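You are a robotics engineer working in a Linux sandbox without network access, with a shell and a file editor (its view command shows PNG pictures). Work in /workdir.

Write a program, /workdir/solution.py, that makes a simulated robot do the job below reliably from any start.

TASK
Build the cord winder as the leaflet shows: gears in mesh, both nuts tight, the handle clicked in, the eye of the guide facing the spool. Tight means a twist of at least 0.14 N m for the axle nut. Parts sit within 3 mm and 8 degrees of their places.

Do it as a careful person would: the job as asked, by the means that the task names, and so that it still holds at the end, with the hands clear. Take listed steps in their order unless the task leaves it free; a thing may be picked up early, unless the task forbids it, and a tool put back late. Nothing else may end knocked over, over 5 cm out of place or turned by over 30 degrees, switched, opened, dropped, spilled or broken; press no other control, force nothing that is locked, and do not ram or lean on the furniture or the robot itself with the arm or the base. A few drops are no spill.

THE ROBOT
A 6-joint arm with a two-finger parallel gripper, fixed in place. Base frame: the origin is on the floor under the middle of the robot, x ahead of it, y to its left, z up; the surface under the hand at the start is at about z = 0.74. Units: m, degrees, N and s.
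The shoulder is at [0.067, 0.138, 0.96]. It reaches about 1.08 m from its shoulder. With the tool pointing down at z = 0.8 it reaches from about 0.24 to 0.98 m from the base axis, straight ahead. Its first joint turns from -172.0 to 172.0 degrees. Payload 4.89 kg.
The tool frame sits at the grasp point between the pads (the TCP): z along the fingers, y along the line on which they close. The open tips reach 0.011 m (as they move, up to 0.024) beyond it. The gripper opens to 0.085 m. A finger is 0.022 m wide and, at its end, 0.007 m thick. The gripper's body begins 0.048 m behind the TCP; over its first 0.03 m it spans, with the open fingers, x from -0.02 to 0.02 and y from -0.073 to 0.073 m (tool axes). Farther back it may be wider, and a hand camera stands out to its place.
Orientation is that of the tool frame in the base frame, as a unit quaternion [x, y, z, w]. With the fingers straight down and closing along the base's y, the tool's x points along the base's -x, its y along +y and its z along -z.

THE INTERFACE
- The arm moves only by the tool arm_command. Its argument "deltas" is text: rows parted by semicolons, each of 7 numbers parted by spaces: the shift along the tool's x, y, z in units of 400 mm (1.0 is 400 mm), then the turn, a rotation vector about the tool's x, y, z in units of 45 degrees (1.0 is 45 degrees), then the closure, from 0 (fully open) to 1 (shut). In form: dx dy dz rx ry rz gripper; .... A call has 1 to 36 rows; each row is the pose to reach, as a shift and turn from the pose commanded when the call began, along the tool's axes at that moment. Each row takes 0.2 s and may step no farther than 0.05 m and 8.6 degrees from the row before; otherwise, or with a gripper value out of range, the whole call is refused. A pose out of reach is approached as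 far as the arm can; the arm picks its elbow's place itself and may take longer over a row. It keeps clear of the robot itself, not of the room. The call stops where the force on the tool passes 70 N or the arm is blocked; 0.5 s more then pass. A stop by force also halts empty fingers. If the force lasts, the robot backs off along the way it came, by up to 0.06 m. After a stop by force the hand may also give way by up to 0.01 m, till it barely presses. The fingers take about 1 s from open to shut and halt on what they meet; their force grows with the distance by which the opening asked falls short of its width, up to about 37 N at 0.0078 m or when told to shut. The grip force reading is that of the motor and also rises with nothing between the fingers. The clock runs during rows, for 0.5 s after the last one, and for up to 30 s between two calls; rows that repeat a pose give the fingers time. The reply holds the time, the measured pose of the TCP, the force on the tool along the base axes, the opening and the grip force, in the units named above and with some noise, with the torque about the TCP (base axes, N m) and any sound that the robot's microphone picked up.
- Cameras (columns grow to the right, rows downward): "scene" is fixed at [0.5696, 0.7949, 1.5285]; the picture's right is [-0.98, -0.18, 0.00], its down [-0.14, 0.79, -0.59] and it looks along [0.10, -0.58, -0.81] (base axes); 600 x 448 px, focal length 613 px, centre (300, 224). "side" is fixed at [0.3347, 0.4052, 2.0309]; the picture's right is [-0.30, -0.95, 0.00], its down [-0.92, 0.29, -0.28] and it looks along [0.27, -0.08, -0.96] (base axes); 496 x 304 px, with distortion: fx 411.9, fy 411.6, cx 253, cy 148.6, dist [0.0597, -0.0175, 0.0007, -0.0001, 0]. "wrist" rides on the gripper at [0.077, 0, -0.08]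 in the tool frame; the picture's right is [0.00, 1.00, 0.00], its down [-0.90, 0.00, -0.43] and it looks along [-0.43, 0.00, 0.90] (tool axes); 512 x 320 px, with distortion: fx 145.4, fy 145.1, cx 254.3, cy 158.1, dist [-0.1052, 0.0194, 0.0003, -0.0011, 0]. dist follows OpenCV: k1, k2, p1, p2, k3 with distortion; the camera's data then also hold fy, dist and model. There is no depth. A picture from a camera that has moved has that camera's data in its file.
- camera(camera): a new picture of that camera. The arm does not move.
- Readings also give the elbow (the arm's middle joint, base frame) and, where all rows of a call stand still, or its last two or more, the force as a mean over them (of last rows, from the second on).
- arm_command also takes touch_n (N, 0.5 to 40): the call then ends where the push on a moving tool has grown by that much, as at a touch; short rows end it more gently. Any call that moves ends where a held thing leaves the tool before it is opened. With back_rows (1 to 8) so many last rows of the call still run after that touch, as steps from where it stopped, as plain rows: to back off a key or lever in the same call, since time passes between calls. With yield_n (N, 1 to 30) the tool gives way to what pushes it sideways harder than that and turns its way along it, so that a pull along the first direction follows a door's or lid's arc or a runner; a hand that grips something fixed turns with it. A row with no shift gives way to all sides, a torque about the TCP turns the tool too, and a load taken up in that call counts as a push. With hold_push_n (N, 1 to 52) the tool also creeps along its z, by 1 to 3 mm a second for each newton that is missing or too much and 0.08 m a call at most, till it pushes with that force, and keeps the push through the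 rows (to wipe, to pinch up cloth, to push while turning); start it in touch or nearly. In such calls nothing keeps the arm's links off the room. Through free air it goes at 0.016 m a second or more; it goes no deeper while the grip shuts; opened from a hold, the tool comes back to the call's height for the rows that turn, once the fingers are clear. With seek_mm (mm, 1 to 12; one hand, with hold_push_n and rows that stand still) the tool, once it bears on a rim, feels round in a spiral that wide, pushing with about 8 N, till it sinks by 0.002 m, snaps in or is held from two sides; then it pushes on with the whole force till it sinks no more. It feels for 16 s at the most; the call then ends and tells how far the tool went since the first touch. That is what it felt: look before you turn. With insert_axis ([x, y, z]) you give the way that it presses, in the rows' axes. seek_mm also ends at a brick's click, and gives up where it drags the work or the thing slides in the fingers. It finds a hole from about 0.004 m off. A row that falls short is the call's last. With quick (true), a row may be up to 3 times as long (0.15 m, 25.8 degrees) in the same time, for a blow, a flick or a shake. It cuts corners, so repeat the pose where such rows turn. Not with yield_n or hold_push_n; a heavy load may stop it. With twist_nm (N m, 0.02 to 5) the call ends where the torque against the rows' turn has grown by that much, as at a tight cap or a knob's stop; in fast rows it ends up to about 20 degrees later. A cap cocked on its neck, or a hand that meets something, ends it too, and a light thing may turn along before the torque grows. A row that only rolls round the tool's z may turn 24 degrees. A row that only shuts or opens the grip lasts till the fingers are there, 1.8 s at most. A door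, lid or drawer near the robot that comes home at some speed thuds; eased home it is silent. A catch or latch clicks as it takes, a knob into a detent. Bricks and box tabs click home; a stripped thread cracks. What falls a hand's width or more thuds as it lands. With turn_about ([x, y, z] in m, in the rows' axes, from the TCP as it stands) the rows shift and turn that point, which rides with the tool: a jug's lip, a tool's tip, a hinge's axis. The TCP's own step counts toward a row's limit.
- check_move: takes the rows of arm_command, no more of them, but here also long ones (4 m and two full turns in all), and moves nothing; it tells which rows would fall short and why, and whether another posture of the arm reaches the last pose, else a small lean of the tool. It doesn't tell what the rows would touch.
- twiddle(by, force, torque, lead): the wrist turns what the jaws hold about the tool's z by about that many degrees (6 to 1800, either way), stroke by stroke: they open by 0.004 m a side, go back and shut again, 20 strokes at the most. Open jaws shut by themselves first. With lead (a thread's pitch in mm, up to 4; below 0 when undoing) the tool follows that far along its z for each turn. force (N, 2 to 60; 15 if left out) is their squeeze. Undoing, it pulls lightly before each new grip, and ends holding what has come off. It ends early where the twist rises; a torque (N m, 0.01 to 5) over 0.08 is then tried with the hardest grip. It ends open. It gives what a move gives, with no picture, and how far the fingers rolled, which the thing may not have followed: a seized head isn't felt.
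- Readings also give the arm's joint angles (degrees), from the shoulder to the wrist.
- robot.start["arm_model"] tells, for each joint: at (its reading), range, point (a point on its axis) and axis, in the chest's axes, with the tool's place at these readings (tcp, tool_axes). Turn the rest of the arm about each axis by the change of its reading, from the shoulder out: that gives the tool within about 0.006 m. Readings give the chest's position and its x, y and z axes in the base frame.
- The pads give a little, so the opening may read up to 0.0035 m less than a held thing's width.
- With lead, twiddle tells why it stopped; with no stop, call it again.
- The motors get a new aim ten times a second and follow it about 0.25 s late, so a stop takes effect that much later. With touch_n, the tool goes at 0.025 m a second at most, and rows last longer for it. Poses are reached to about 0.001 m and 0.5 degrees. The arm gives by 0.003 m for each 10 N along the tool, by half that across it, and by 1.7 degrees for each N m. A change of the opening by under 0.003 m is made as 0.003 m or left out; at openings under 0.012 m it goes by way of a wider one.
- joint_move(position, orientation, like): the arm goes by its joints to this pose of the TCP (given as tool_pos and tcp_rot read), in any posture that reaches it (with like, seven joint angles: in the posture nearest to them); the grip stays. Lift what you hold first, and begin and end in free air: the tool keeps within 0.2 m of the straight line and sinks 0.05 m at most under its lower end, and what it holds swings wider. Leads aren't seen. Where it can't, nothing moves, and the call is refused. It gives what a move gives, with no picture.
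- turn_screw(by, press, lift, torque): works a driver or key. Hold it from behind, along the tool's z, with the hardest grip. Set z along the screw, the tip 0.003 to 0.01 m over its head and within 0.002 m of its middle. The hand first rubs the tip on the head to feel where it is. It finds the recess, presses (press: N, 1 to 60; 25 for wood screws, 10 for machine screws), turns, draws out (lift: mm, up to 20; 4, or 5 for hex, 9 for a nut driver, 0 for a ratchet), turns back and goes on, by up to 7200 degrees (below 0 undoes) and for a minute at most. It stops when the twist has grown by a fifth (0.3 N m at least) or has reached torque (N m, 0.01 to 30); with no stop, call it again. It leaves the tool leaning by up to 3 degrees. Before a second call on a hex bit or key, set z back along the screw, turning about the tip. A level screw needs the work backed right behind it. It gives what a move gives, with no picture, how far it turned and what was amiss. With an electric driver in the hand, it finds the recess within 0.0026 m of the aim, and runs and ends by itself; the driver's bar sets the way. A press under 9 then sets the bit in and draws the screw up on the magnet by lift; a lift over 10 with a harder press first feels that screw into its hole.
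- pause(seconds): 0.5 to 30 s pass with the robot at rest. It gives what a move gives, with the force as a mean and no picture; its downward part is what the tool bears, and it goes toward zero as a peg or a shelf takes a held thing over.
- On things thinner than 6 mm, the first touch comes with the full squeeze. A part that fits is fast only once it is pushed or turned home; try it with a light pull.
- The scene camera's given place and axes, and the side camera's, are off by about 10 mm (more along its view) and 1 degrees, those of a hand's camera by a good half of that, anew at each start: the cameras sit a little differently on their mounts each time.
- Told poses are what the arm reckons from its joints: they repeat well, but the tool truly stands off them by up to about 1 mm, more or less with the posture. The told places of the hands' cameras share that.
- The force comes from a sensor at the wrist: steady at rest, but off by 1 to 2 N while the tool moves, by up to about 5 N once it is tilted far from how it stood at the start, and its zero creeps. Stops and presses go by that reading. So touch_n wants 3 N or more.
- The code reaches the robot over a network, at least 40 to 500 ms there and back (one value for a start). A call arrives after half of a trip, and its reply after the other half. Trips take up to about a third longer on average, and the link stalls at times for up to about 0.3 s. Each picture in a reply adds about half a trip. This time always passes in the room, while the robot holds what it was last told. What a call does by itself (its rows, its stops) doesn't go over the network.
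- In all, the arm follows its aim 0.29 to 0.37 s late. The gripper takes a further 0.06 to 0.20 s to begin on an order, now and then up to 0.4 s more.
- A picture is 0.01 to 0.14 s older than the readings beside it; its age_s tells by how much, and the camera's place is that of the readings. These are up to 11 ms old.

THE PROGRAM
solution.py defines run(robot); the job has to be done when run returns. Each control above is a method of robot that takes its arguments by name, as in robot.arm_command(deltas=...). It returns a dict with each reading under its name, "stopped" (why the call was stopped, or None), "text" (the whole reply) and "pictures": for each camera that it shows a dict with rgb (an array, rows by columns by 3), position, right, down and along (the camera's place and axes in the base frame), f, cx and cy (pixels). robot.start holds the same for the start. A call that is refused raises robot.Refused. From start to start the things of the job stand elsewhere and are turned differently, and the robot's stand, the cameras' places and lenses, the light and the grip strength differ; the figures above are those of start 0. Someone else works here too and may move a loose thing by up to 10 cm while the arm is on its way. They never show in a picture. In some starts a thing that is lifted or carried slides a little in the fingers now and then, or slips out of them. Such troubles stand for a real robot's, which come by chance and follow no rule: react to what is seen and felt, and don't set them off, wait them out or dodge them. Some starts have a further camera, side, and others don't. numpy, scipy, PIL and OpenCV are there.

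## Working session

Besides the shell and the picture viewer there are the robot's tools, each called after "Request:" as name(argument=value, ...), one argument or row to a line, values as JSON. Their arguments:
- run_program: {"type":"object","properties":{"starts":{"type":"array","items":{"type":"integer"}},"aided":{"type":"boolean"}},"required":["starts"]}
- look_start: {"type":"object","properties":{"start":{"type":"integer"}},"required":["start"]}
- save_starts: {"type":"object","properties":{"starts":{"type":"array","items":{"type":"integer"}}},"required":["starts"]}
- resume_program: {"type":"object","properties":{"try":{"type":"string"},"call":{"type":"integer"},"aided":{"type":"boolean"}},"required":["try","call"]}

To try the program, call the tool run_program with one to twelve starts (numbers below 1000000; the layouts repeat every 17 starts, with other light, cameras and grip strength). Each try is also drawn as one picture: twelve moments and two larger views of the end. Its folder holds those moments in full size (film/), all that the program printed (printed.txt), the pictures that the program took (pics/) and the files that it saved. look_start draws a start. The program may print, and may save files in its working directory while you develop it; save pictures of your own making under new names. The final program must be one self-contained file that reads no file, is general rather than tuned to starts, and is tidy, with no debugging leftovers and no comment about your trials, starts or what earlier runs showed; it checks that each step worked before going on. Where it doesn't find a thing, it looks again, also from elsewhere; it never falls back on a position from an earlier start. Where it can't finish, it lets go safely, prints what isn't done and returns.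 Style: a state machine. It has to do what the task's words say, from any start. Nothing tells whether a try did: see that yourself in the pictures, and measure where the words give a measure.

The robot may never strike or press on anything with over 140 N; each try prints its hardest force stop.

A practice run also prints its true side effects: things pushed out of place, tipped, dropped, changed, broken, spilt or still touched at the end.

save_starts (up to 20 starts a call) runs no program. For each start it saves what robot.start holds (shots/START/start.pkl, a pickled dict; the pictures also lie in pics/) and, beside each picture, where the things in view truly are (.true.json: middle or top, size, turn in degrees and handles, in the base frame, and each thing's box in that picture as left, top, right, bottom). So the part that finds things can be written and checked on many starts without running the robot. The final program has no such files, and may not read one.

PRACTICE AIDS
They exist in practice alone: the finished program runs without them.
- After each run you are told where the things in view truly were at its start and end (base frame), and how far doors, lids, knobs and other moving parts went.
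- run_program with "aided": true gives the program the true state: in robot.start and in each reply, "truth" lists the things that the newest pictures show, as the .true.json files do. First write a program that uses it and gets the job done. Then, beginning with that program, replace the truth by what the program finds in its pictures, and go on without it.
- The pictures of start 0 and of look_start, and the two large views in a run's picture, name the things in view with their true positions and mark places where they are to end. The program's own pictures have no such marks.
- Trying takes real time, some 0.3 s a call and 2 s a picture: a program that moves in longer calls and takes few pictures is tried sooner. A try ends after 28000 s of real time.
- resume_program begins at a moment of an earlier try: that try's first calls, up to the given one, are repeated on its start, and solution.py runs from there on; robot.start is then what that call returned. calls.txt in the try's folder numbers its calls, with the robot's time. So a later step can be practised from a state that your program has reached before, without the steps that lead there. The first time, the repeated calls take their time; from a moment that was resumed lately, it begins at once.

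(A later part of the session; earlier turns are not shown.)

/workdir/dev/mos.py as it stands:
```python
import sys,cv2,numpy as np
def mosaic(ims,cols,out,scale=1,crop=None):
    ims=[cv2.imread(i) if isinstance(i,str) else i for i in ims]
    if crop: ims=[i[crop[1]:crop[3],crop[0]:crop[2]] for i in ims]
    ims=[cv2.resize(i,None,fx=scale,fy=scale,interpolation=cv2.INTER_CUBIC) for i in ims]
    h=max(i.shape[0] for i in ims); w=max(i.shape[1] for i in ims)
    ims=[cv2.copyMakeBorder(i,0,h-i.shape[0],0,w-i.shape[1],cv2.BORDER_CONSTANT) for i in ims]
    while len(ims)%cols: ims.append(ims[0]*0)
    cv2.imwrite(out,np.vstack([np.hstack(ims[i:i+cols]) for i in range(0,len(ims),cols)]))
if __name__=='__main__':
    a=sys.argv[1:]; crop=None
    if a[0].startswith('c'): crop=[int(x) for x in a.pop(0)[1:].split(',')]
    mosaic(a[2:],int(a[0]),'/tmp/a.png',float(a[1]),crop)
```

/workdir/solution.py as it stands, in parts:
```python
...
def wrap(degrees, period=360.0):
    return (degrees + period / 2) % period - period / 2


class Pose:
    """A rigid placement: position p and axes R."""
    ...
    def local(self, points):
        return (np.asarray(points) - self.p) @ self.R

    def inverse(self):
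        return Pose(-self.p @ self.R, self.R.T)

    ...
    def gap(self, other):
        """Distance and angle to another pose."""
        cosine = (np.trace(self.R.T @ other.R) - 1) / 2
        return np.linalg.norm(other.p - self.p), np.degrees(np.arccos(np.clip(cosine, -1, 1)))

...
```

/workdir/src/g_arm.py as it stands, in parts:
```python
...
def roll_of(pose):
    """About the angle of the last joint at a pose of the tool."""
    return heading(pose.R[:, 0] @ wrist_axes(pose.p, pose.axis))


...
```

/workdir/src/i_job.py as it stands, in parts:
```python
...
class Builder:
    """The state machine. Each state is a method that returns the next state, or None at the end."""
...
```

```bash
cd /workdir; cat src/f_bench.py src/g_arm.py src/h_plan.py
```

```text
# ---------------------------------------------------------------- what is known of the workplace

CONVINCING = 0.3  # the agreement with the pictures from which a part counts as seen


@dataclass(eq=False)
class Part:
    """One part, and how far the work on it has come."""

    name: str
    kind: Kind
    seat: np.ndarray         # where its foot belongs, in the base's frame
    entry: float             # how far above the seat its foot meets the axle or the hole
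    stand: np.ndarray = None  # where the board has a holder for it
    pose: Pose = None        # None while it is not known where it is
    fastened: bool = False
    done: bool = False

    @property
    def middle(self):
        return self.pose(self.kind.shape.middle)


class Bench:
    """The fixture, the leaflet, the parts, and whatever else stands on the table."""

    def __init__(self, base, parts):
        self.base, self.parts = base, parts
        self.fixed = Terrain(base(TABLE_LEVEL * Z)).adding(base(FIXTURE.points))
        self.leaflet = self.clutter = np.zeros(self.fixed.heights.shape, bool)

    def terrain(self, without=None):
        return self.fixed.adding(*(part.pose(part.kind.shape.points) for part in self.parts
                                   if part.pose and part is not without))

    def footprint(self, points, margin=0.0):
        return self.fixed.adding(points + Z).widened(margin).heights > self.base.p[2] + 0.5

    def grid(self, cell, length, width):
        """Points on the table, in rows and columns about the board's middle."""
        plan = np.mgrid[-length / 2:length / 2:cell, -width / 2:width / 2:cell, 0:1].transpose(1, 2, 3, 0)[:, :, 0]
        return self.base(plan + BOARD_MIDDLE * [1, 1, 0] + TABLE_LEVEL * Z)

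    def map_surroundings(self, views):
        """Finds the leaflet, which leans back from a foot behind the board, and marks as clutter
        every other wide place beside the board where no picture shows the bare table."""
        cell = 0.004
        grid = self.grid(cell, 1.3, 0.8)
        beyond = (np.abs(self.base.local(grid) - BOARD_MIDDLE)[..., :2] - BOARD_SIZE / 2).max(-1)
        tone = usual_tone(views, grid[(beyond > 0.015) & (beyond < 0.03)])
        likeness, shown = ground_plan(views, grid, (tuple(tone - [0.1, 0.09, 3]), tuple(tone + [0.09, 0.09, 3])))
        bare = np.max([cv2.blur(layer, (2, 2)) for layer in likeness], axis=0).astype(np.float32)
        leaflet = self.find_leaflet(grid, bare, cell)
        covered = (bare < 0.5) & shown.any(0) & (beyond > 0.005)
        if leaflet:
            sheet = np.mgrid[-0.225:0.225:0.0013, 0:0.28:0.0013].reshape(2, -1).T
            self.fixed = self.fixed.adding(leaflet(np.c_[sheet, 2 * (0.14 - np.abs(sheet[:, 1] - 0.14))]))
            self.leaflet = self.footprint(leaflet(np.c_[sheet, np.zeros(len(sheet))]))
            covered &= np.any(np.abs(leaflet.local(grid) - 0.14 * Y) > [0.24, 0.16, 1], axis=-1)
        covered = cv2.morphologyEx(covered.astype(np.uint8), cv2.MORPH_OPEN, disc(0.032 / cell))
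        self.clutter = self.footprint(grid[covered > 0], 0.012)

    def find_leaflet(self, grid, bare, cell):
        """The middle of the leaflet's foot, with y pointing behind it; None if there is no such foot."""
        patch = np.mgrid[-60:61, -35:36].transpose(1, 2, 0) * cell
        behind = self.base.local(grid[60:-60, 35:-35])
        best = (0.5, None)
        for angle in range(-30, 31):
            x, y = (patch @ turn(Z, angle)[:2, :2]).transpose(2, 0, 1)
            sheet = (abs(x) < 0.215) & (y > 0) & (y < 0.03)
            table = (abs(x) < 0.24) & (y > -0.012) & (y < 0.03) & ~sheet
            match = cv2.matchTemplate(bare, np.float32(table / table.sum() - sheet / sheet.sum()), cv2.TM_CCORR)
            match *= (behind[..., 1] > 0.135) & (np.abs(behind[..., 0]) < 0.25)
            i, j = np.unravel_index(match.argmax(), match.shape)
            if match[i, j] > best[0]:
                best = (match[i, j], Pose(grid[i + 60, j + 35], self.base.R @ turn(Z, angle)))
        return best[1]

    def colour_spots(self, views, part):
        """The likeliest places for a part, by patches of its colour."""
        cell, kind = 0.003, part.kind
        grid = self.grid(cell, 1.05, 0.6)
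        grid[..., 2] = np.minimum(self.terrain(part).under(grid), self.base.p[2] + 0.01) + 0.008
        cells = self.fixed.cells(grid)
        likeness, shown = ground_plan(views, grid, kind.colour)
        weights = shown / np.array([((grid - view.pose.p) ** 2).sum(-1) ** 2 for view in views])
        evidence = (likeness * weights).sum(0) / (weights.sum(0) + 1)
        for other in self.parts:
            if other.pose and other is not part and other.kind.colour == kind.colour:
                evidence[np.linalg.norm((grid - other.middle)[..., :2], axis=-1) < 0.02] = 0
        inner, outer = (cv2.filter2D(evidence, -1, disc(r / cell) / disc(r / cell).sum())
                        for r in (kind.blob, 2 * kind.blob + 0.01))
        merit = (inner - outer) * np.where(self.clutter[cells], 0.3, 1) * ~self.leaflet[cells]
        for _ in range(4):
            best = np.unravel_index(merit.argmax(), merit.shape)
            if merit[best] > 0.08:
                yield grid[best]
            merit[np.linalg.norm((grid - grid[best])[..., :2], axis=-1) < kind.blob + 0.012] = 0

    def nearest_views(self, views, spot, terrain):
        seeing = [view for view in views if view.sees(spot + around(0.01, 0.005, 0.01)[0], terrain).mean() > 0.7]
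        return sorted(seeing, key=lambda view: np.linalg.norm(view.pose.p - spot))[:3]

    def explain(self, views, part, spot, guess=None):
        """The part's best pose near a spot and its agreement, trying the likeliest attitudes first."""
        kind, terrain = part.kind, self.terrain(part)
        views = self.nearest_views(views, spot, terrain)
        if len(views) < 2:
            return None, 0.0
        if part.stand is not None and np.linalg.norm((self.base(part.stand) - spot)[:2]) < 0.01:
            fit = follow(views, kind, self.base @ Pose(part.stand, turn(Z, 90)), terrain)
            if fit[1] > CONVINCING:
                return fit
        ground = Terrain(terrain.middle, cv2.erode(terrain.heights + self.leaflet, disc(1)))
        uneven = np.ptp(ground.under(spot + around(kind.blob + 0.008, 0, 0.004)[0])) > 0.003
        tilts = kind.rests + ((15, 30, 45) if kind.width > kind.height / 4 else (70, 110)) * int(uneven)
        fits = [search(views, kind, spot, tilts, terrain, ground)]
        pose, score = max(fits + ([follow(views, kind, guess, terrain)] if guess else []), key=lambda fit: fit[1])
        if any(other.pose and other is not part and other.kind.colour == kind.colour
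               and np.linalg.norm(other.middle - pose(kind.shape.middle)) < 0.012 for other in self.parts):
            return None, 0.0
        return pose.shifted(np.clip(-ground.headroom(pose(kind.shape.hull)), 0, 0.002) * Z), score

    def find(self, views, part, avoid=()):
        """Where the pictures show a loose part: where it was, in its holder, or wherever its colour is."""
        if part.pose:
            terrain = self.terrain(part)
            near = self.nearest_views(views, part.middle, terrain)
            pose, score = follow(near, part.kind, part.pose, terrain) if len(near) > 1 else (None, 0.0)
            if score > 1.4 * CONVINCING:
                return pose
        holder = [] if part.stand is None else [self.base(part.stand + part.kind.shape.middle)]
        best = (None, CONVINCING)
        for spot in itertools.chain(holder, self.colour_spots(views, part)):
            pose, score = self.explain(views, part, spot)
            doubts = sum(np.linalg.norm((spot - place)[:2]) < 0.025 for place in avoid)
            score *= 0.7 ** (doubts + self.clutter[self.fixed.cells(spot)])
            best = max(best, (pose, score), key=lambda fit: fit[1])
            if best[1] > (1.3 if part.kind.blob > 0.015 else 2) * CONVINCING:
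                break
        return best[0]

    def has_moved(self, views, part):
        """Whether pictures that show the part's place show something else there."""
        terrain = self.terrain(part)
        near = self.nearest_views(views, part.middle, terrain)
        return bool(near) and agreement(near, part.kind, part.pose, terrain)[0] < CONVINCING / 3

    def free_spots(self, without):
        """Level places with room all round, the nearest to the base first."""
        terrain, cell = self.terrain(without), 0.004
        grid = self.grid(cell, 0.7, 0.5)
        grid[..., 2] = terrain.under(grid)
        level = cv2.morphologyEx(grid[..., 2], cv2.MORPH_GRADIENT, disc(1)) < 0.002
        room = cv2.distanceTransform(np.uint8(level & ~self.clutter[terrain.cells(grid)]), cv2.DIST_L2, 5) * cell
        merit = 10 * np.minimum(room, 0.06) - np.linalg.norm(grid - self.base.p, axis=-1)
        for _ in range(4):
            spot = grid[np.unravel_index(merit.argmax(), merit.shape)]
            merit[np.linalg.norm(grid - spot, axis=-1) < 0.06] = -1
            yield spot


# ---------------------------------------------------------------- the arm

MAX_ROLL = 160
MAX_TILT = 56


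class Dropped(Exception):
    """The held part has left the fingers."""


class Stuck(Exception):
    """The job cannot go on."""


def wrist_axes(p, pointing):
    """The tool's axes at this place and direction when the last joint is at zero."""
    sideways = turn(Z, heading(p - 0.242 * pointing) - 11) @ Y
    x = unit(np.cross(sideways, pointing))
    return np.column_stack([x, np.cross(pointing, x), pointing])


def tool_pose(p, pointing, roll):
    return Pose(p, wrist_axes(p, pointing) @ turn(Z, roll))


def roll_of(pose):
    """About the angle of the last joint at a pose of the tool."""
    return heading(pose.R[:, 0] @ wrist_axes(pose.p, pose.axis))


def between(start, end, count):
    """Poses on the straight way to the end, turning so that the last joint stays in its range."""
    first, last = roll_of(start), roll_of(end)
    return [tool_pose(start.p + share * (end.p - start.p), unit(start.axis + share * (end.axis - start.axis)),
                      first + share * (last - first)) for share in np.arange(1, count + 1) / count]


class Arm:
    """Moves the tool to poses in the base frame, and keeps track of the commanded pose."""

    def __init__(self, robot):
        self.robot, self.offset, self.opening = robot, np.zeros(3), FULL_OPENING
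        self.reply = robot.pause(seconds=0.5)
        self.pose = self.measured

    @property
    def measured(self):
        return Pose(self.reply["tool_pos"] + self.offset, Rotation.from_quat(self.reply["tcp_rot"]).as_matrix())

    @property
    def width(self):
        return self.reply["gripper_width"]

    def send(self, poses, **options):
        """One call of arm_command. Returns why it stopped early, or None."""
        start, rows = self.pose, []
        for pose in poses:
            step = start.inverse() @ pose
            row = (*step.p / 0.4, *Rotation.from_matrix(step.R).as_rotvec(degrees=True) / 45,
                   1 - self.opening / FULL_OPENING)
            rows.append(" ".join(f"{value:.6f}" for value in row))
        self.reply = self.robot.arm_command(deltas="; ".join(rows), **options)
        stopped = self.reply["stopped"]
        if stopped and "as was asked" in stopped:
            way = unit(poses[-1].p - ([start] + poses)[-2].p)
            self.pose = poses[-1].shifted(way * (way @ (self.measured.p - poses[-1].p)))
        else:
            self.pose = poses[-1].toward(self.measured, 1 if stopped or "hold_push_n" in options else 0.15)
        if np.any(np.greater(self.pose.gap(self.measured), (0.0013, 0.8))):
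            self.pose = self.measured
        if stopped and "left the tool" in stopped:
            raise Dropped
        return stopped

    def move(self, target, stride=0.04, **options):
        """Goes straight to a pose. Returns why it stopped early, or None."""
        probe = [self.pose] + between(self.pose, target, 8)
        distance, angle = 8 * np.max([a.gap(b) for a, b in zip(probe, probe[1:])], axis=0)
        poses = between(self.pose, target, int(max(distance / stride, angle / 8)) + 1)
        for first in range(0, len(poses), 36):
            stopped = self.send(poses[first:first + 36], **options)
            if stopped:
                return stopped
        return None

    def feel(self, target, force=5):
        """Goes slowly toward a pose until something is touched. Returns whether it was."""
        return bool(self.move(target, stride=0.004, touch_n=force))

    def grip(self, opening):
        self.opening = min(opening, FULL_OPENING)
        self.send([self.pose])

    def push(self, force, rows=6, **options):
        """Presses straight down for a moment, then takes the load off."""
        self.send([self.pose] * rows, hold_push_n=force, insert_axis=(-Z @ self.pose.R).tolist(), **options)
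        report = self.reply
        self.move(self.pose.shifted(0.0003 * max(report["force"][2], 0) * Z), stride=0.004)
        return report

    def screw(self, torque):
        """Turns a nut on by a few turns. Returns whether the torque was reached."""
        self.reply = self.robot.twiddle(by=1000, lead=1.0, torque=torque)
        self.pose, self.opening = self.measured, min(self.width, FULL_OPENING)
        return "rose to the torque" in (self.reply["stopped"] or "")


# ---------------------------------------------------------------- planning

@dataclass
class Grasp:
    tool: Pose      # the tool in the part's frame
    width: float    # of the part between the pads
    opening: float  # of the fingers on the way in and out


class Room:
    """Judges how much room the hand has among the things on the table."""

    def __init__(self, bench, without=None):
        self.terrain = bench.terrain(without)
        self.margins = [(self.terrain.widened(margin * MM), cost) for margin, cost in
                        ((10, 0.0), (6, 0.3), (4, 0.8), (2, 2.0), (0, 5.0))]
        table, wide = self.terrain.middle, self.margins[0][0].heights
        self.clutter = Terrain(table, np.float32(bench.clutter * (table[2] + 0.11)))
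        self.airspace = Terrain(table, np.maximum(wide, self.clutter.heights))

    def cost(self, tool, *openings):
        """0 where the hand has plenty of room, more where it is tight, infinite where it cannot go."""
        if abs(roll_of(tool)) > MAX_ROLL or angle_between(tool.axis, -Z) > MAX_TILT:
            return np.inf
        points = tool(np.vstack([hand_skin(opening) for opening in openings]))
        cost = np.inf
        for terrain, price in reversed(self.margins):
            if terrain.headroom(points) < 0.001:
                break
            cost = price
        return cost + 60 * max(-self.clutter.headroom(points), 0) + abs(roll_of(tool)) / 1000

    def cruising_level(self, start, end, load):
        """The height of the TCP at which the hand and its load pass over everything on the way."""
        distance, angle = start.gap(end)
        floor = self.terrain.middle[2] + (0.075 if np.linalg.norm((end.p - start.p)[:2]) > 0.08 else 0)
        levels = [start.p[2], end.p[2]]
        for pose in [start] + between(start, end, int(distance / 0.015 + angle / 6) + 12):
            points = pose(load)
            levels.append(pose.p[2] + 0.008 - min(self.airspace.headroom(points), points[:, 2].min() - floor))
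        return max(levels)

    def viewpoints(self, spot, top, present):
        """Two poses of the tool from which the camera sees a spot closely and from different sides."""
        options = []
        for roll, height, aside in itertools.product(range(-140, 141, 35), (0.035, 0.06, 0.09, 0.13, 0.2),
                                                     (0.015, -0.02, 0.05)):
            tool = tool_pose(np.r_[spot[:2], top + height], -Z, roll) @ Pose(-aside * X)
            hidden = self.terrain.hides(spot + around(0.014, 0.004, 0.008)[0], tool(CAMERA_PLACE)).mean()
            cost = 3 * self.cost(tool.shifted(-0.008 * Z), FULL_OPENING) + 6 * hidden + 20 * height
            options.append((cost + 12 * abs(aside - 0.015) + abs(roll - roll_of(present)) / 400, roll, tool))
        pairs = [(a, b) for a, b in itertools.combinations(options, 2) if 70 <= abs(a[1] - b[1]) <= 140]
        best = min(pairs, key=lambda pair: pair[0][0] + pair[1][0])
        return [tool for cost, roll, tool in sorted(best, key=lambda o: abs(o[1] - roll_of(present))) if cost < np.inf]


@functools.lru_cache(maxsize=None)
def holds(kind):
    """Ways to have a part between the pads without touching it elsewhere, each with a cost."""
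    pitches = [sign * pitch for pitch in (15, 25, 35, 40, 45, 50, 55, 70, 90, 110) for sign in (-1, 1)]
    ways = [(turn(Y, pitch) @ DOWN, kind.width, kind.grip_level, 1 + abs(pitch) / 40) for pitch in pitches]
    ways += [(DOWN, kind.width, kind.grip_level, 0)]
    ways += [(turn(X, side), kind.height, kind.height / 2, 4) for side in (-90, 90) if kind.height > 0.04]
    found = []
    for (R, width, level, cost), depth, side in itertools.product(ways, (11, 8, 6, 4.5, 3.5), (0, -1, 1)):
        contact = np.array([side * (11 - depth) * MM, 0, tip_reach(width) - depth * MM])
        tool = Pose(level * Z - R @ contact, R)
        boxes = np.sort(np.vstack([finger_boxes(width + 0.0015), WRIST_BOXES]), axis=1) + [[0, 0, 0], [0, 0, 0.002]]
        for spin in (0, 90) if kind.period == 180 else (0,):
            points = tool.turned(turn(Z, spin), np.zeros(3)).local(thinned(kind.shape.points, 3000))[:, None]
            if (depth < 11 or not side) and not np.all((points > boxes[:, 0]) & (points < boxes[:, 1]), -1).any():
                found.append((cost + 12 / depth + abs(side) * (11 - depth) / 12 - spin / 90, spin, tool, width))
    return found


def grasps(kind, pose):
    """Grasps that the arm can reach on a part at this pose, the cheapest first."""
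    slope = heading(Z @ pose.R) if pose.tilt > 1 else 0
    options = []
    for cost, spin, tool, width in holds(kind):
        for angle in (spin, spin + 180) if kind.period == 180 else slope + np.arange(0, 360, 15):
            turned = tool.turned(turn(Z, angle), np.zeros(3))
            _, closing, pointing = Z @ pose.R @ turned.R
            if pointing < -np.cos(np.radians(MAX_TILT)):
                options += [(cost + extra + 2 * abs(closing) + 2 * (1 + pointing), Grasp(turned, width, width + gap))
                            for gap, extra in ((0.012, 0), (0.007, 0.7))]
    return sorted(options, key=lambda option: option[0])


def best_target(room, grasp, targets):
    """Of the (cost, pose) choices for a held part, the cheapest once the hand's room is counted."""
    best = (np.inf, None)
    for cost, target in targets:
        if cost < best[0]:
            cost += room.cost(target @ grasp.tool, grasp.opening)
            best = min(best, (cost, target), key=lambda choice: choice[0])
    return best


def best_grasp(room, kind, pose, targets):
    """The cheapest grasp with which a part can be taken and brought to one of the targets, and its cost."""
    best, at_target = (np.inf, None), {}
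    for cost, grasp in grasps(kind, pose):
        if cost >= best[0]:
            break
        tool = pose @ grasp.tool
        cost += room.cost(tool, grasp.opening, grasp.width)
        if cost < best[0] and room.cost(tool @ Pose(-0.02 * Z), grasp.opening) < np.inf:
            seen_from_tool = grasp.tool.inverse()
            key = tuple(np.r_[seen_from_tool.p, seen_from_tool.R[:, 0 if kind.period else 2]].round(4))
            if key not in at_target:
                at_target[key] = best_target(room, grasp, targets)[0]
            best = min(best, (cost + at_target[key], grasp), key=lambda choice: choice[0])
    return best


def choose_grasp(room, kind, pose, targets):
    """The part's pose, end for end if that serves better, and the best grasp on it or None."""
    poses = [pose, kind.reversed(pose)] if kind.reversible and pose.tilt > 60 else [pose]
    pose, (_, grasp) = min(((way, best_grasp(room, kind, way, targets)) for way in poses), key=lambda o: o[1][0])
    return pose, grasp


def survey_poses(base, attempt=0):
    """Poses from which the camera covers the board and the table round it; they differ by attempt."""
    if attempt == 0:
        stations = [(-0.25, 0.07, 0.18, 0), (0, 0.09, 0.17, 0), (0.25, 0.07, 0.18, 0)]
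    elif attempt % 2:
        stations = [(-0.33, 0.05, 0.18, -20), (-0.15, 0.1, 0.16, 20), (0, 0.02, 0.2, 0), (0.15, 0.1, 0.16, -20),
                    (0.33, 0.05, 0.18, 20)]
    else:
        stations = [(x, 0.08, 0.2, -70) for x in (0.3, 0.1, -0.1, -0.3)] + [(x, -0.08, 0.22, 0) for x in (-0.3, 0, 0.3)]
    return [base @ Pose(place, turn(Z, 90 + yaw) @ DOWN) for *place, yaw in stations]


def calibration_poses(base):
    """Poses that show the base with the hand turned and tilted, which brings out the camera's mount."""
    frame = base @ Pose(R=turn(Z, 90))
    turned = [frame @ Pose(turn(Z, yaw) @ [0.06, 0, 0.115], turn(Z, yaw) @ DOWN) for yaw in (-90, 0, 90)]
    tilted = [frame @ Pose([0.06, -0.07 * side, 0.125], turn(X, 35 * side) @ DOWN) for side in (1, -1)]
    return [tilted[0], *turned, tilted[1]]
```

```bash
cd /workdir; cat src/i_job.py; cat dev/lib.py; cat dev/t_plan.py
```

```text
# ---------------------------------------------------------------- the job

OVERVIEWS = [(0.6, 0.14, 1.06), (0.5, 0.42, 1.06), (0.55, -0.2, 1.06), (0.38, 0.14, 1.1)]
TABLE_HEIGHT = 0.74
NUT_TORQUE = 0.25
THREAD_LENGTH = 0.0065  # how far above its seat a nut rests before it is turned
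MAX_VISITS = 12         # how often one part may send the machine into the same state


class Builder:
    """The state machine. Each state is a method that returns the next state, or None at the end."""

    def __init__(self, robot):
        self.robot, self.arm = robot, Arm(robot)
        self.mount, self.cast = Pose(), np.zeros(3)
        self.bench = None
        self.grasp = None  # how the present part is held, while it is
        self.mirages = []  # places where a closer look did not show the present part
        self.surveys, self.fresh = 0, False
        self.parts = [
            Part("large gear", LARGE_GEAR, SHORT_AXLE, 0.0405),
            Part("small gear", SMALL_GEAR, LONG_AXLE, 0.0745),
            Part("spool", SPOOL, LONG_AXLE + 0.010 * Z, 0.0645),
            Part("nut on the short axle", NUT, SHORT_AXLE + 0.0285 * Z, 0.012),
            Part("nut on the long axle", NUT, LONG_AXLE + 0.0625 * Z, 0.012),
            Part("handle", HANDLE, SHORT_AXLE + CRANK_HOLE, 0.009, HANDLE_STAND),
            Part("guide", GUIDE, SOCKET, 0.016, GUIDE_STAND)]

    @property
    def part(self):
        """The part whose turn it is."""
        return next((part for part in self.parts if not part.done), None)

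    def run(self):
        state, visits = self.calibrate, collections.Counter()
        try:
            while state:
                visits[self.part, state] += 1
                if visits[self.part, state] > MAX_VISITS:
                    raise Stuck(f"too many attempts at the {self.part.name}")
                try:
                    state = state()
                except Dropped:
                    state = self.recover
        except (Stuck, self.robot.Refused) as reason:
            print(f"Stopped: {reason}.")
        self.withdraw()
        left = [part.name for part in self.parts if not part.done]
        print("Not done: " + ", ".join(left) + "." if left else "The cord winder is built.")

    # ------------------------------------------------------------ states

    def calibrate(self):
        """Finds the base, calibrates the camera on it, and maps the table."""
        for place in OVERVIEWS:
            self.arm.move(Pose(place, turn(Y, -25) @ DOWN))
            overview = self.photograph()
            match, base = find_base(overview, TABLE_HEIGHT)
            base, _, quality = calibrate([overview], base, Pose(), (8, 4, 2))
            if match > 0.18 and quality > 0.25:
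                break
        else:
            raise Stuck("the winder base is nowhere to be seen")
        views = []
        for tool in survey_poses(base) + calibration_poses(base):
            self.arm.move(tool)
            views.append(self.photograph())
        base, _, _ = calibrate(views[1:2], base, Pose(), (16, 8, 4, 2))
        base, self.mount, quality = calibrate(views, base, Pose(), (16, 8, 4, 2, 2))
        if quality < 0.33:
            return self.calibrate
        self.cast = colour_cast(views, base)
        self.arm.offset = np.mean([view.told.p - view.tool(CAMERA_PLACE) for view in views], axis=0)
        self.arm.pose = self.arm.pose.shifted(self.arm.offset)
        views = [View(view.picture, view.tool, view.opening, self.mount, self.cast) for view in views + [overview]]
        self.bench = Bench(base, self.parts)
        self.bench.map_surroundings(views)
        return self.take_stock(views)

    def survey(self):
        """Looks over the table again for the loose parts, from new places each time."""
        self.surveys += 1
        return self.take_stock(self.look_from(survey_poses(self.bench.base, self.surveys)))

    def locate(self):
        """Measures the present part from close by."""
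        part = self.part
        spot = part.middle
        views = self.look_at(part.pose)
        part.pose, score = self.bench.explain(views, part, spot, part.pose)
        if score < CONVINCING:
            part.pose = None
            self.mirages.append(spot)
            return self.survey
        if np.linalg.norm(part.middle - spot) > 0.012:
            return self.locate
        others = [other for other in self.parts if other.pose and not other.done and other is not part]
        if not self.fresh and any(self.bench.has_moved(views, other) for other in others
                                  if np.linalg.norm(other.pose.p - spot) < 0.18):
            return self.survey
        return self.pick

    def pick(self):
        """Grips the part, if possible so that it can be mounted without another grip."""
        part, kind, arm = self.part, self.part.kind, self.arm
        room, self.fresh = Room(self.bench, part), False
        part.pose, grasp = choose_grasp(room, kind, part.pose, self.targets())
        following = self.insert if grasp else self.set_down
        if not grasp:
            part.pose, grasp = choose_grasp(room, kind, part.pose, self.resting_places())
        if not grasp:
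            return self.survey
        tool = part.pose @ grasp.tool
        self.travel(tool @ Pose(-0.045 * Z))
        seen, score = follow([self.photograph()], kind, part.pose, room.terrain)
        if score < CONVINCING / 2 or np.linalg.norm((seen.p - part.pose.p)[:2]) > 0.004:
            return self.locate
        arm.grip(grasp.opening)
        if not arm.feel(tool) or arm.pose.gap(tool)[0] < 0.0025:
            arm.grip(0)
            if -0.004 < arm.width - grasp.width < 0.002:
                self.grasp = Grasp(grasp.tool @ Pose(tool.local(arm.measured.p) * [1, 0, 1]), grasp.width, grasp.opening)
                arm.move(arm.pose.shifted(0.02 * Z), stride=0.008)
                return following
            arm.grip(grasp.opening)
        arm.move(tool @ Pose(-0.045 * Z))
        return self.locate

    def set_down(self):
        """Lays the held part where it can be gripped better."""
        part, room = self.part, Room(self.bench, self.part)
        places = [(cost + room.cost(place @ self.grasp.tool, self.grasp.opening), place)
                  for cost, place in self.resting_places()]
        places = [place for cost, place in sorted(places, key=lambda choice: choice[0]) if cost < np.inf]
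        handy = (place for place in places[:12] if choose_grasp(room, part.kind, place, self.targets())[1])
        part.pose = next(handy, places[0] if places else part.pose)
        self.travel((part.pose @ self.grasp.tool).shifted(0.015 * Z))
        self.arm.feel(self.arm.pose.shifted(-0.03 * Z), force=4)
        self.release()
        return self.locate

    def insert(self):
        """Lowers the held part onto its axle or into its hole."""
        part, arm, room = self.part, self.arm, Room(self.bench, self.part)
        seat = self.bench.base(part.seat)[2]
        target = best_target(room, self.grasp, self.targets())[1]
        for _ in range(3 if target else 0):
            hover = target.shifted((seat + part.entry + 0.012 - target.p[2]) * Z)
            self.travel(hover @ self.grasp.tool)
            if not self.measure_grasp(room) or room.cost(target.shifted(0.003 * Z) @ self.grasp.tool,
                                                         self.grasp.width) == np.inf:
                break
            arm.move(hover.shifted(-0.004 * Z) @ self.grasp.tool)
            if self.lower(target) < seat + part.entry - min(0.008, part.entry / 4):
                part.pose = arm.measured @ self.grasp.tool.inverse()
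                self.release()
                return self.verify
        return self.set_down

    def verify(self):
        """Looks whether the part sits in its place."""
        part, kind = self.part, self.part.kind
        seat = self.bench.base(part.seat)
        expected = min((Pose(seat, target.R) for _, target in self.targets()), key=lambda t: t.gap(part.pose or t)[1])
        part.pose = expected.shifted(min(part.entry, 0.012) * Z)
        views, terrain = self.look_at(part.pose), self.bench.terrain(part)
        rises = np.arange(0, part.entry, 0.0015)[:, None] * Z
        rise = rises[agreement(views, kind, expected, terrain, rises).argmax()]
        part.pose, score = follow(views, kind, expected.shifted(rise), terrain)
        miss = part.middle - expected(kind.shape.middle)
        if score < 0.8 * CONVINCING:
            part.pose = None
            return self.survey
        if np.linalg.norm(miss[:2]) > 0.003 or part.pose.tilt > 10:
            return self.pick
        if miss[2] > 0.0025:
            part.fastened = False
        if kind in (NUT, HANDLE) and not part.fastened:
            return self.tighten if kind is NUT else self.press
        if miss[2] > 0.0025:
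            return self.pick
        print(f"The {part.name} is in place.")
        part.done, self.mirages = True, []
        return self.advance

    def tighten(self):
        """Screws the nut down until it resists with the wanted torque."""
        part, arm, room = self.part, self.arm, Room(self.bench, self.part)
        seat, opening = self.bench.base(part.seat), NUT.width + 0.01
        place = np.r_[seat[:2], max(part.pose.p[2], seat[2]) + tip_reach(NUT.width) + 0.0015]
        tool = min((tool_pose(place, -Z, roll) for roll in range(-90, 91, 30)), key=lambda t: room.cost(t, opening))
        self.travel(tool.shifted(0.025 * Z))
        arm.grip(opening)
        if not arm.feel(tool):
            while not part.fastened and arm.pose.p[2] > seat[2] + tip_reach(NUT.width) - 0.001:
                level = arm.pose.p[2]
                part.fastened = arm.screw(NUT_TORQUE)
                if arm.pose.p[2] > level - 0.001:
                    break
            arm.grip(opening)
        arm.move(arm.pose.shifted(0.03 * Z))
        return self.verify

    def press(self):
        """Presses the handle home with the closed fingertips."""
        part, arm, room = self.part, self.arm, Room(self.bench, self.part)
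        place = part.pose(HANDLE.height * Z) + tip_reach(0) * Z
        tool = min((tool_pose(place, -Z, roll) for roll in range(-90, 91, 30)), key=lambda t: room.cost(t, 0))
        self.travel(tool.shifted(0.02 * Z))
        arm.grip(0)
        if arm.feel(tool.shifted(-0.004 * Z)):
            report = arm.push(50, rows=10)
            part.fastened = "click" in report["text"] or report["force"][2] > 45
        arm.move(tool.shifted(0.03 * Z))
        return self.verify

    def advance(self):
        """Turns to the next part. The handle's seat is measured first, since the gear may have turned."""
        part, gear = self.part, self.parts[0]
        if not part:
            return None
        if part.kind is HANDLE:
            views = self.look_at(gear.pose, gear)
            terrain = self.bench.terrain(gear)
            gear.pose, score = max((follow(views, LARGE_GEAR, gear.pose.turned(turn(Z, spin)), terrain)
                                    for spin in np.arange(3) * LARGE_GEAR.period / 3), key=lambda fit: fit[1])
            if score < CONVINCING:
                return self.advance
            part.seat = np.r_[self.bench.base.local(gear.pose(CRANK_HOLE))[:2], part.seat[2]]
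        return self.locate if part.pose else self.survey

    def recover(self):
        """The part has slipped out of the fingers, perhaps into its place."""
        print(f"The {self.part.name} slipped out of the fingers.")
        above_seat = np.linalg.norm((self.arm.pose.p - self.bench.base(self.part.seat))[:2]) < 0.03
        self.grasp = self.part.pose = None
        self.arm.grip(self.part.kind.width + 0.012)
        self.arm.move(self.arm.pose.shifted(0.06 * Z), stride=0.02)
        return self.verify if above_seat else self.survey

    # ------------------------------------------------------------ looking

    def photograph(self):
        picture = self.robot.camera(camera="wrist")["pictures"]["wrist"]
        return View(picture, self.arm.measured, self.arm.width, self.mount, self.cast)

    def look_from(self, tools):
        views = []
        for tool in tools:
            self.travel(tool, FULL_OPENING)
            views.append(self.photograph())
        return views

    def look_at(self, pose, part=None):
        part = part or self.part
        shape, room = part.kind.shape, Room(self.bench, part)
        tools = room.viewpoints(pose(shape.middle), pose(shape.hull)[:, 2].max(), self.arm.pose)
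        if len(tools) < 2:
            raise Stuck(f"there is no room to look at the {part.name}")
        return self.look_from(tools)

    def take_stock(self, views):
        """Updates all loose parts, the tall ones first since they hide the others."""
        for part in sorted(self.parts, key=lambda part: (part.kind is HANDLE, -part.kind.height)):
            if not part.done:
                part.pose = self.bench.find(views, part, self.mirages if part is self.part else ())
        self.fresh = True
        return self.locate if self.part.pose else self.survey

    def measure_grasp(self, room):
        """Updates where the held part is in the hand, for it may have slid. Returns whether it was seen."""
        kind, view = self.part.kind, self.photograph()
        if self.arm.width < self.grasp.width / 2:
            raise Dropped
        closing = view.tool.R[:, 1]
        held = view.tool @ self.grasp.tool.inverse()
        axes = np.column_stack([np.cross(closing, held.axis), closing, held.axis])
        fits = [refine([view], kind.shape, held.shifted(-slide * MM * Z), (1, 0.2, 4, 0.3, 4, 1.5), room.terrain,
                       axes=axes)[0] for slide in (0, 4, 8)]
        scores = [agreement([view], kind, fit, room.terrain)[0] - 0.02 * k for k, fit in enumerate(fits)]
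        if max(scores) > CONVINCING / 2:
            self.grasp.tool = fits[np.argmax(scores)].inverse() @ view.tool
        return max(scores) > CONVINCING / 2

    # ------------------------------------------------------------ moving

    def targets(self):
        """The (cost, pose) choices for setting the present part into the winder."""
        part, base = self.part, self.bench.base
        spins = np.arange(-180, 180, part.kind.period or 15)
        costs = np.abs(spins) / 10 * (part.kind is LARGE_GEAR)  # the leaflet shows its hole away from the spool
        if part.kind is SMALL_GEAR:
            spins = spins + SMALL_GEAR.period / 2 - heading(self.parts[0].pose.R[:, 0] @ base.R) * 26 / 12
        seat = part.seat + THREAD_LENGTH * Z * (part.kind is NUT)
        return sorted(((cost, base @ Pose(seat, turn(Z, spin))) for cost, spin in zip(costs, spins)),
                      key=lambda choice: choice[0])

    def resting_places(self):
        """The (cost, pose) choices for laying the present part aside, the way up that it was."""
        kind, pose = self.part.kind, self.part.pose
        rest = kind.nearest_rest(pose)
        if rest == 0 and self.part.stand is not None:
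            return [(0, self.bench.base @ Pose(self.part.stand, turn(Z, spin))) for spin in (90, -90)]
        lying = pose.tilted_to(rest, kind.shape.middle).R
        depth = (kind.shape.hull @ lying.T)[:, 2].min() - 0.001
        return [(rank, Pose(spot - R @ kind.shape.middle * [1, 1, 0] - depth * Z, R))
                for rank, spot in enumerate(self.bench.free_spots(self.part))
                for R in (turn(Z, spin) @ lying for spin in range(0, 360, 45))]

    def travel(self, target, opening=None):
        """Goes up, over everything on the way, and down to a pose."""
        arm = self.arm
        load = [hand_skin(round(width, 3)) for width in (arm.width, opening or arm.width)]
        if self.grasp:
            load.append(self.grasp.tool.local(self.part.kind.shape.hull))
        level = Room(self.bench, self.part if self.grasp else None).cruising_level(arm.pose, target, np.vstack(load))
        up, over = (pose.shifted((level - pose.p[2]) * Z) for pose in (arm.pose, target))
        stopped = level > arm.pose.p[2] + 0.001 and arm.move(up, stride=0.025)
        arm.opening = opening or arm.opening
        stopped = stopped or arm.move(over) or level > target.p[2] + 1e-6 and arm.move(target, stride=0.025)
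        if stopped:
            raise Stuck(f"the arm was stopped on its way ({stopped})")

    def lower(self, target):
        """Lowers the held part, feeling for the way in if it lands early. Returns the height of its foot."""
        part, arm = self.part, self.arm

        def foot():
            return (arm.measured @ self.grasp.tool.inverse()).p[2]

        def sink():
            arm.feel(arm.pose.shifted((target.p[2] - 0.004 - foot()) * Z))
            return foot() < target.p[2] + 0.0025

        for _ in range(3):
            if sink():
                break
            level = foot()
            if part.kind is SMALL_GEAR and level < target.p[2] + 0.014:
                for spin in (5, -10, 15, -20):  # tooth on tooth
                    arm.move(arm.pose.shifted(0.002 * Z).turned(turn(Z, spin), target.p))
                    if sink():
                        break
            else:
                arm.push(10, rows=3, seek_mm=4)
            if foot() > level - 0.0015:
                break
        if part.kind is HANDLE and foot() < target.p[2] + part.entry - 0.001:
            part.fastened = "click" in arm.push(22)["text"]
        return foot()

    def release(self):
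        opening, self.grasp = self.grasp.opening, None
        self.arm.grip(opening)
        self.arm.move(self.arm.pose @ Pose(-0.04 * Z), stride=0.015)

    def withdraw(self):
        """Lays down whatever is held, and lifts the hand clear."""
        try:
            if self.grasp:
                self.set_down()
        except (Dropped, Stuck, self.robot.Refused):
            self.arm.grip(FULL_OPENING)
        self.arm.move(self.arm.pose.shifted(0.06 * Z))


def run(robot):
    cv2.setNumThreads(1)
    Builder(robot).run()
import glob,sys,pickle,os
sys.path.insert(0,'/workdir/dev')
from mos import mosaic
for _f in sorted(glob.glob('/workdir/src/*.py')):
    exec(compile(open(_f).read(),_f,'exec'))
np.set_printoptions(precision=2,suppress=True,linewidth=200)
def draw(v,P,sc=3,col=(255,0,255),im=None):
    im=cv2.resize(v.rgb[:,:,::-1],None,fx=sc,fy=sc,interpolation=cv2.INTER_CUBIC) if im is None else im
    for u in (v.project(P)+.5)*sc-.5:
        if abs(u).max()<1e4: cv2.circle(im,tuple(np.round(u*16).astype(int)),8,col,-1,cv2.LINE_AA,4)
    return im
def tile(v,shape,pose,N=300,pad=8):
    P=pose(shape.edges(pose.local(v.pose.p))[0]); u=v.project(P); c=(u.min(0)+u.max(0))/2; h=np.ptp(u,axis=0).max()/2+pad; s=N/2/h
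    A=np.array([[s,0,N/2-s*c[0]],[0,s,N/2-s*c[1]]]); im=cv2.warpAffine(v.rgb[:,:,::-1],A,(N,N),flags=cv2.INTER_CUBIC)
    for q in u*s+A[:,2]: cv2.circle(im,tuple(np.round(q*16).astype(int)),6,(255,0,255),-1,cv2.LINE_AA,4)
    return im
def load(s):
    return pickle.load(open(glob.glob(f'/workdir/runs/00[789]_start{s}/log.pkl')[0],'rb'))
cv2.setNumThreads(1)
def tool_of(l): return Pose(l[2]['tool_pos'],Rotation.from_quat(l[2]['tcp_rot']).as_matrix())
def views_of(s,L=None):
    L=L or load(s); c=pickle.load(open('/workdir/dev/cal008.pkl' if s>33 else '/workdir/dev/cal007.pkl','rb'))[s]; base,m=Pose(*c[:2]),Pose(*c[2:])
    V=[]
    for l in L:
        v=View(l[1],tool_of(l),l[2]['gripper_width'],m,np.zeros(3)); v.name=l[0]; v.truth=l[3]; v.rgb=np.asarray(l[1]['rgb'],np.uint8)
        V.append(v)
    P=base(np.array([[x,y,0] for x in np.arange(-.1,.07,.005) for y in (-.03,.03)])); Q=base(np.array([[x,y,-.016] for x in np.arange(-.25,.25,.01) for y in (.055,.09,.125)]))
    cast=np.mean([np.median(np.vstack([v.tone(v.project(p[v.sees(p)])) for v in V[1:7]]),0) for p in (P,Q)],0)-[-.10,-.175,0]
    for v in V: v.cast=cast; v.masks={}
    return V,base,m
KD={'large gear':LARGE_GEAR,'small gear':SMALL_GEAR,'cord spool':SPOOL,'axle nut':NUT,'crank handle':HANDLE,'cord guide':GUIDE}; SH={k:v.shape for k,v in KD.items()}
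def mid(k): return (k.shape.points.min(0)+k.shape.points.max(0))/2
def close_pairs(V):
    C=[v for v in V if v.name.startswith('close')]
    for a,b in zip(C[::2],C[1::2]):
        n=a.name[6:]; c=[t for t in b.truth if t['name']==n]
        if c: yield n,[a,b],min(c,key=lambda t:np.linalg.norm((t['centre']-b.tool.p)[:2]))
from lib import *
import time
class Fake:
    def pause(s,seconds): return dict(tool_pos=[.6,.1,1.],tcp_rot=[0,1,0,0],gripper_width=.085)
for s in [int(a) for a in sys.argv[1:]]:
    V,b,m=views_of(s); J=Builder(Fake()); J.bench=Bench(b,J.parts); J.bench.map_surroundings(V[:9]); t0=time.process_time(); J.take_stock(V[:9]); out='%d stock %.0fs'%(s,time.process_time()-t0)
    TT={(t['name'],tuple(t['centre'])):t for v in V for t in v.truth}
    for p in J.parts:
        t0=time.process_time()
        if not p.pose: print('NOT FOUND',p.name); p.done=True; continue
        p.pose,q=J.bench.explain(V[1:],p,p.pose(p.kind.shape.middle),p.pose); c=p.pose(mid(p.kind)); e=min(np.linalg.norm(t['centre']-c) for t in TT.values() if KD.get(t['name']) is p.kind)*1e3
        room=Room(J.bench,p); vp=room.viewpoints(p.pose(p.kind.shape.middle),p.pose(p.kind.shape.hull)[:,2].max(),J.arm.pose); tg=J.targets(); cost,g=best_grasp(room,p.kind,p.pose,tg); tag=''
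        if not g: tg=J.resting_places(); cost,g=best_grasp(room,p.kind,p.pose,tg); tag='REST '
        if e>3.5 or q<.4: tag+='e%.0f q%.2f '%(e,q)
        if g:
            t=best_target(room,g,tg)[1]; a=p.pose@g.tool; z=t@g.tool
            out+=' | %s %s%.1f'%(p.name[:2],tag,cost)+(' t%d%s>%d%s'%(180-a.tilt,'ud'[int(a.R[2,0]<0)],180-z.tilt,'ud'[int(z.R[2,0]<0)]) if min(a.tilt,z.tilt)<179 else '')
        else: out+=' | %s NONE'%p.name
        dt=time.process_time()-t0; out+=' %.0fs'%dt if dt>2 else ''
        p.pose=Pose(b(p.seat),J.targets()[0][1].R); p.done=True
    print(out)
```

```bash
cd /workdir; cat > dev/wrap.py <<'EOF'


# ================= development wrapper =================
import pickle, time, traceback, re
_out = open("out.txt", "w", buffering=1)
_pics = open("pics.pkl", "wb")
_KD = {'large gear': LARGE_GEAR, 'small gear': SMALL_GEAR, 'cord spool': SPOOL, 'axle nut': NUT, 'crank handle': HANDLE, 'cord guide': GUIDE}
np.set_printoptions(precision=1, suppress=True, linewidth=200)
def _log(*a): print(*a, file=_out)
class _Robot:
    def __init__(s, r):
        s.r, s.Refused, s.start, s.n, s.t, s.truth, s.npic, s.J = r, r.Refused, r.start, 0, 0.0, [], 0, None
    def __getattr__(s, name):
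        def call(**k):
            rep = getattr(s.r, name)(**k); s.n += 1
            if rep.get('truth'): s.truth = rep['truth']
            if name == 'camera':
                return rep
            s.t = rep.get('time', s.t)
            kk = {a: (len(b.split(';')) if a == 'deltas' else np.round(b, 2).tolist()) for a, b in k.items()}
            if 'tool_pos' in rep:
                p = np.array(rep['tool_pos']); J = s.J
                P = Pose(p, Rotation.from_quat(rep['tcp_rot']).as_matrix())
                if J and J.bench: p = J.bench.base.local(p + J.arm.offset)
                known = ('time', 'tool_pos', 'tcp_rot', 'force', 'torque', 'gripper_width', 'finger_force', 'joint', 'elbow', 'chest', 'mean')
                extra = ' / '.join(l for l in rep['text'].split('\n') if l.strip() and not l.startswith(known))
                _log(f"   #{s.n} t{s.t:.0f} {name[:4]} {' '.join(f'{a[:6]}={b}' for a, b in kk.items())} p{p * 1e3} tilt{180 - P.tilt:.0f} roll{roll_of(P):.0f} F{np.array(rep['force'])} w{rep['gripper_width'] * 1e3:.1f} {extra[:260]}")
            return rep
        return call
def _err(J, R, part, pose):
    k = part.kind; T = [t for t in R.truth if _KD.get(t['name']) is k]
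    if pose is None: return 'None'
    c = pose((k.shape.points.min(0) + k.shape.points.max(0)) / 2)
    txt = f"at{J.bench.base.local(pose.p) * 1e3} tilt{pose.tilt:.0f}"
    if T:
        t = min(T, key=lambda t: np.linalg.norm(t['centre'] - c)); txt += f" err{(c - t['centre']) @ J.bench.base.R * 1e3} ttilt{t.get('tilt', 0)}"
    return txt
def _pp(p): return None if p is None else (p.p, p.R)
def run(robot):
    cv2.setNumThreads(1)
    R = _Robot(robot); J = Builder(R); R.J = J; cur = ['']
    def wrap_state(name):
        f = getattr(J, name)
        def g():
            part = J.part; t0 = time.process_time(); cur[0] = name
            _log(f"STATE {name} [{part and part.name}] call {R.n} t{R.t:.0f} pic {R.npic}")
            try: return f()
            finally:
                if part and J.bench: _log(f"  END {name} cpu{time.process_time() - t0:.1f} {_err(J, R, part, part.pose)}")
                if name in ('survey', 'calibrate') and J.bench:
                    for p in J.parts:
                        if not p.done: _log('      ', p.name, _err(J, R, p, p.pose))
        setattr(J, name, g)
    for n in 'calibrate survey locate pick set_down insert verify tighten press advance recover inspect'.split():
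        if hasattr(J, n): wrap_state(n)
    ph = J.photograph
    def photo():
        v = ph(); R.npic += 1
        pickle.dump(dict(state=cur[0], part=J.part and J.part.name, picture=v.picture, tool=_pp(v.tool), opening=v.opening, truth=R.truth, mount=_pp(J.mount), cast=J.cast,
                         base=_pp(J.bench and J.bench.base), parts=[(_pp(p.pose), p.done, p.seat) for p in J.parts], grasp=J.grasp and (_pp(J.grasp.tool), J.grasp.width, J.grasp.opening), call=R.n), _pics); _pics.flush()
        return v
    J.photograph = photo
    mg = J.measure_grasp
    def meas(room):
        g0 = J.grasp.tool; r = mg(room); a, b = J.arm.measured @ g0.inverse(), J.arm.measured @ J.grasp.tool.inverse()
        _log(f"  INHAND {r} change{(b.p - a.p) @ J.bench.base.R * 1e3} {a.gap(b)[1]:.1f}deg before: {_err(J, R, J.part, a)} after: {_err(J, R, J.part, b)}")
        return r
    J.measure_grasp = meas
    try: J.run()
    except Exception:
        _log(traceback.format_exc()); raise
    _log('FINISHED', [p.name for p in J.parts if not p.done], 't', R.t, 'cpu', time.process_time())
EOF
cat > dev/build.sh <<'EOF'
#!/bin/bash
cd /workdir; cat src/*.py > solution.py; [ "$1" = final ] || cat dev/wrap.py >> solution.py; python -m py_compile solution.py && wc -l solution.py
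EOF
chmod +x dev/build.sh; dev/build.sh; ls runs | tail -3; cat runs/005_start13/calls.txt | head -5
```

```text
1549 solution.py
009_start48
009_start49
009_start50
1 3.9 s arm_command
2 5.5 s arm_command
3 6.7 s arm_command
4 7.9 s arm_command
5 9.1 s arm_command
```

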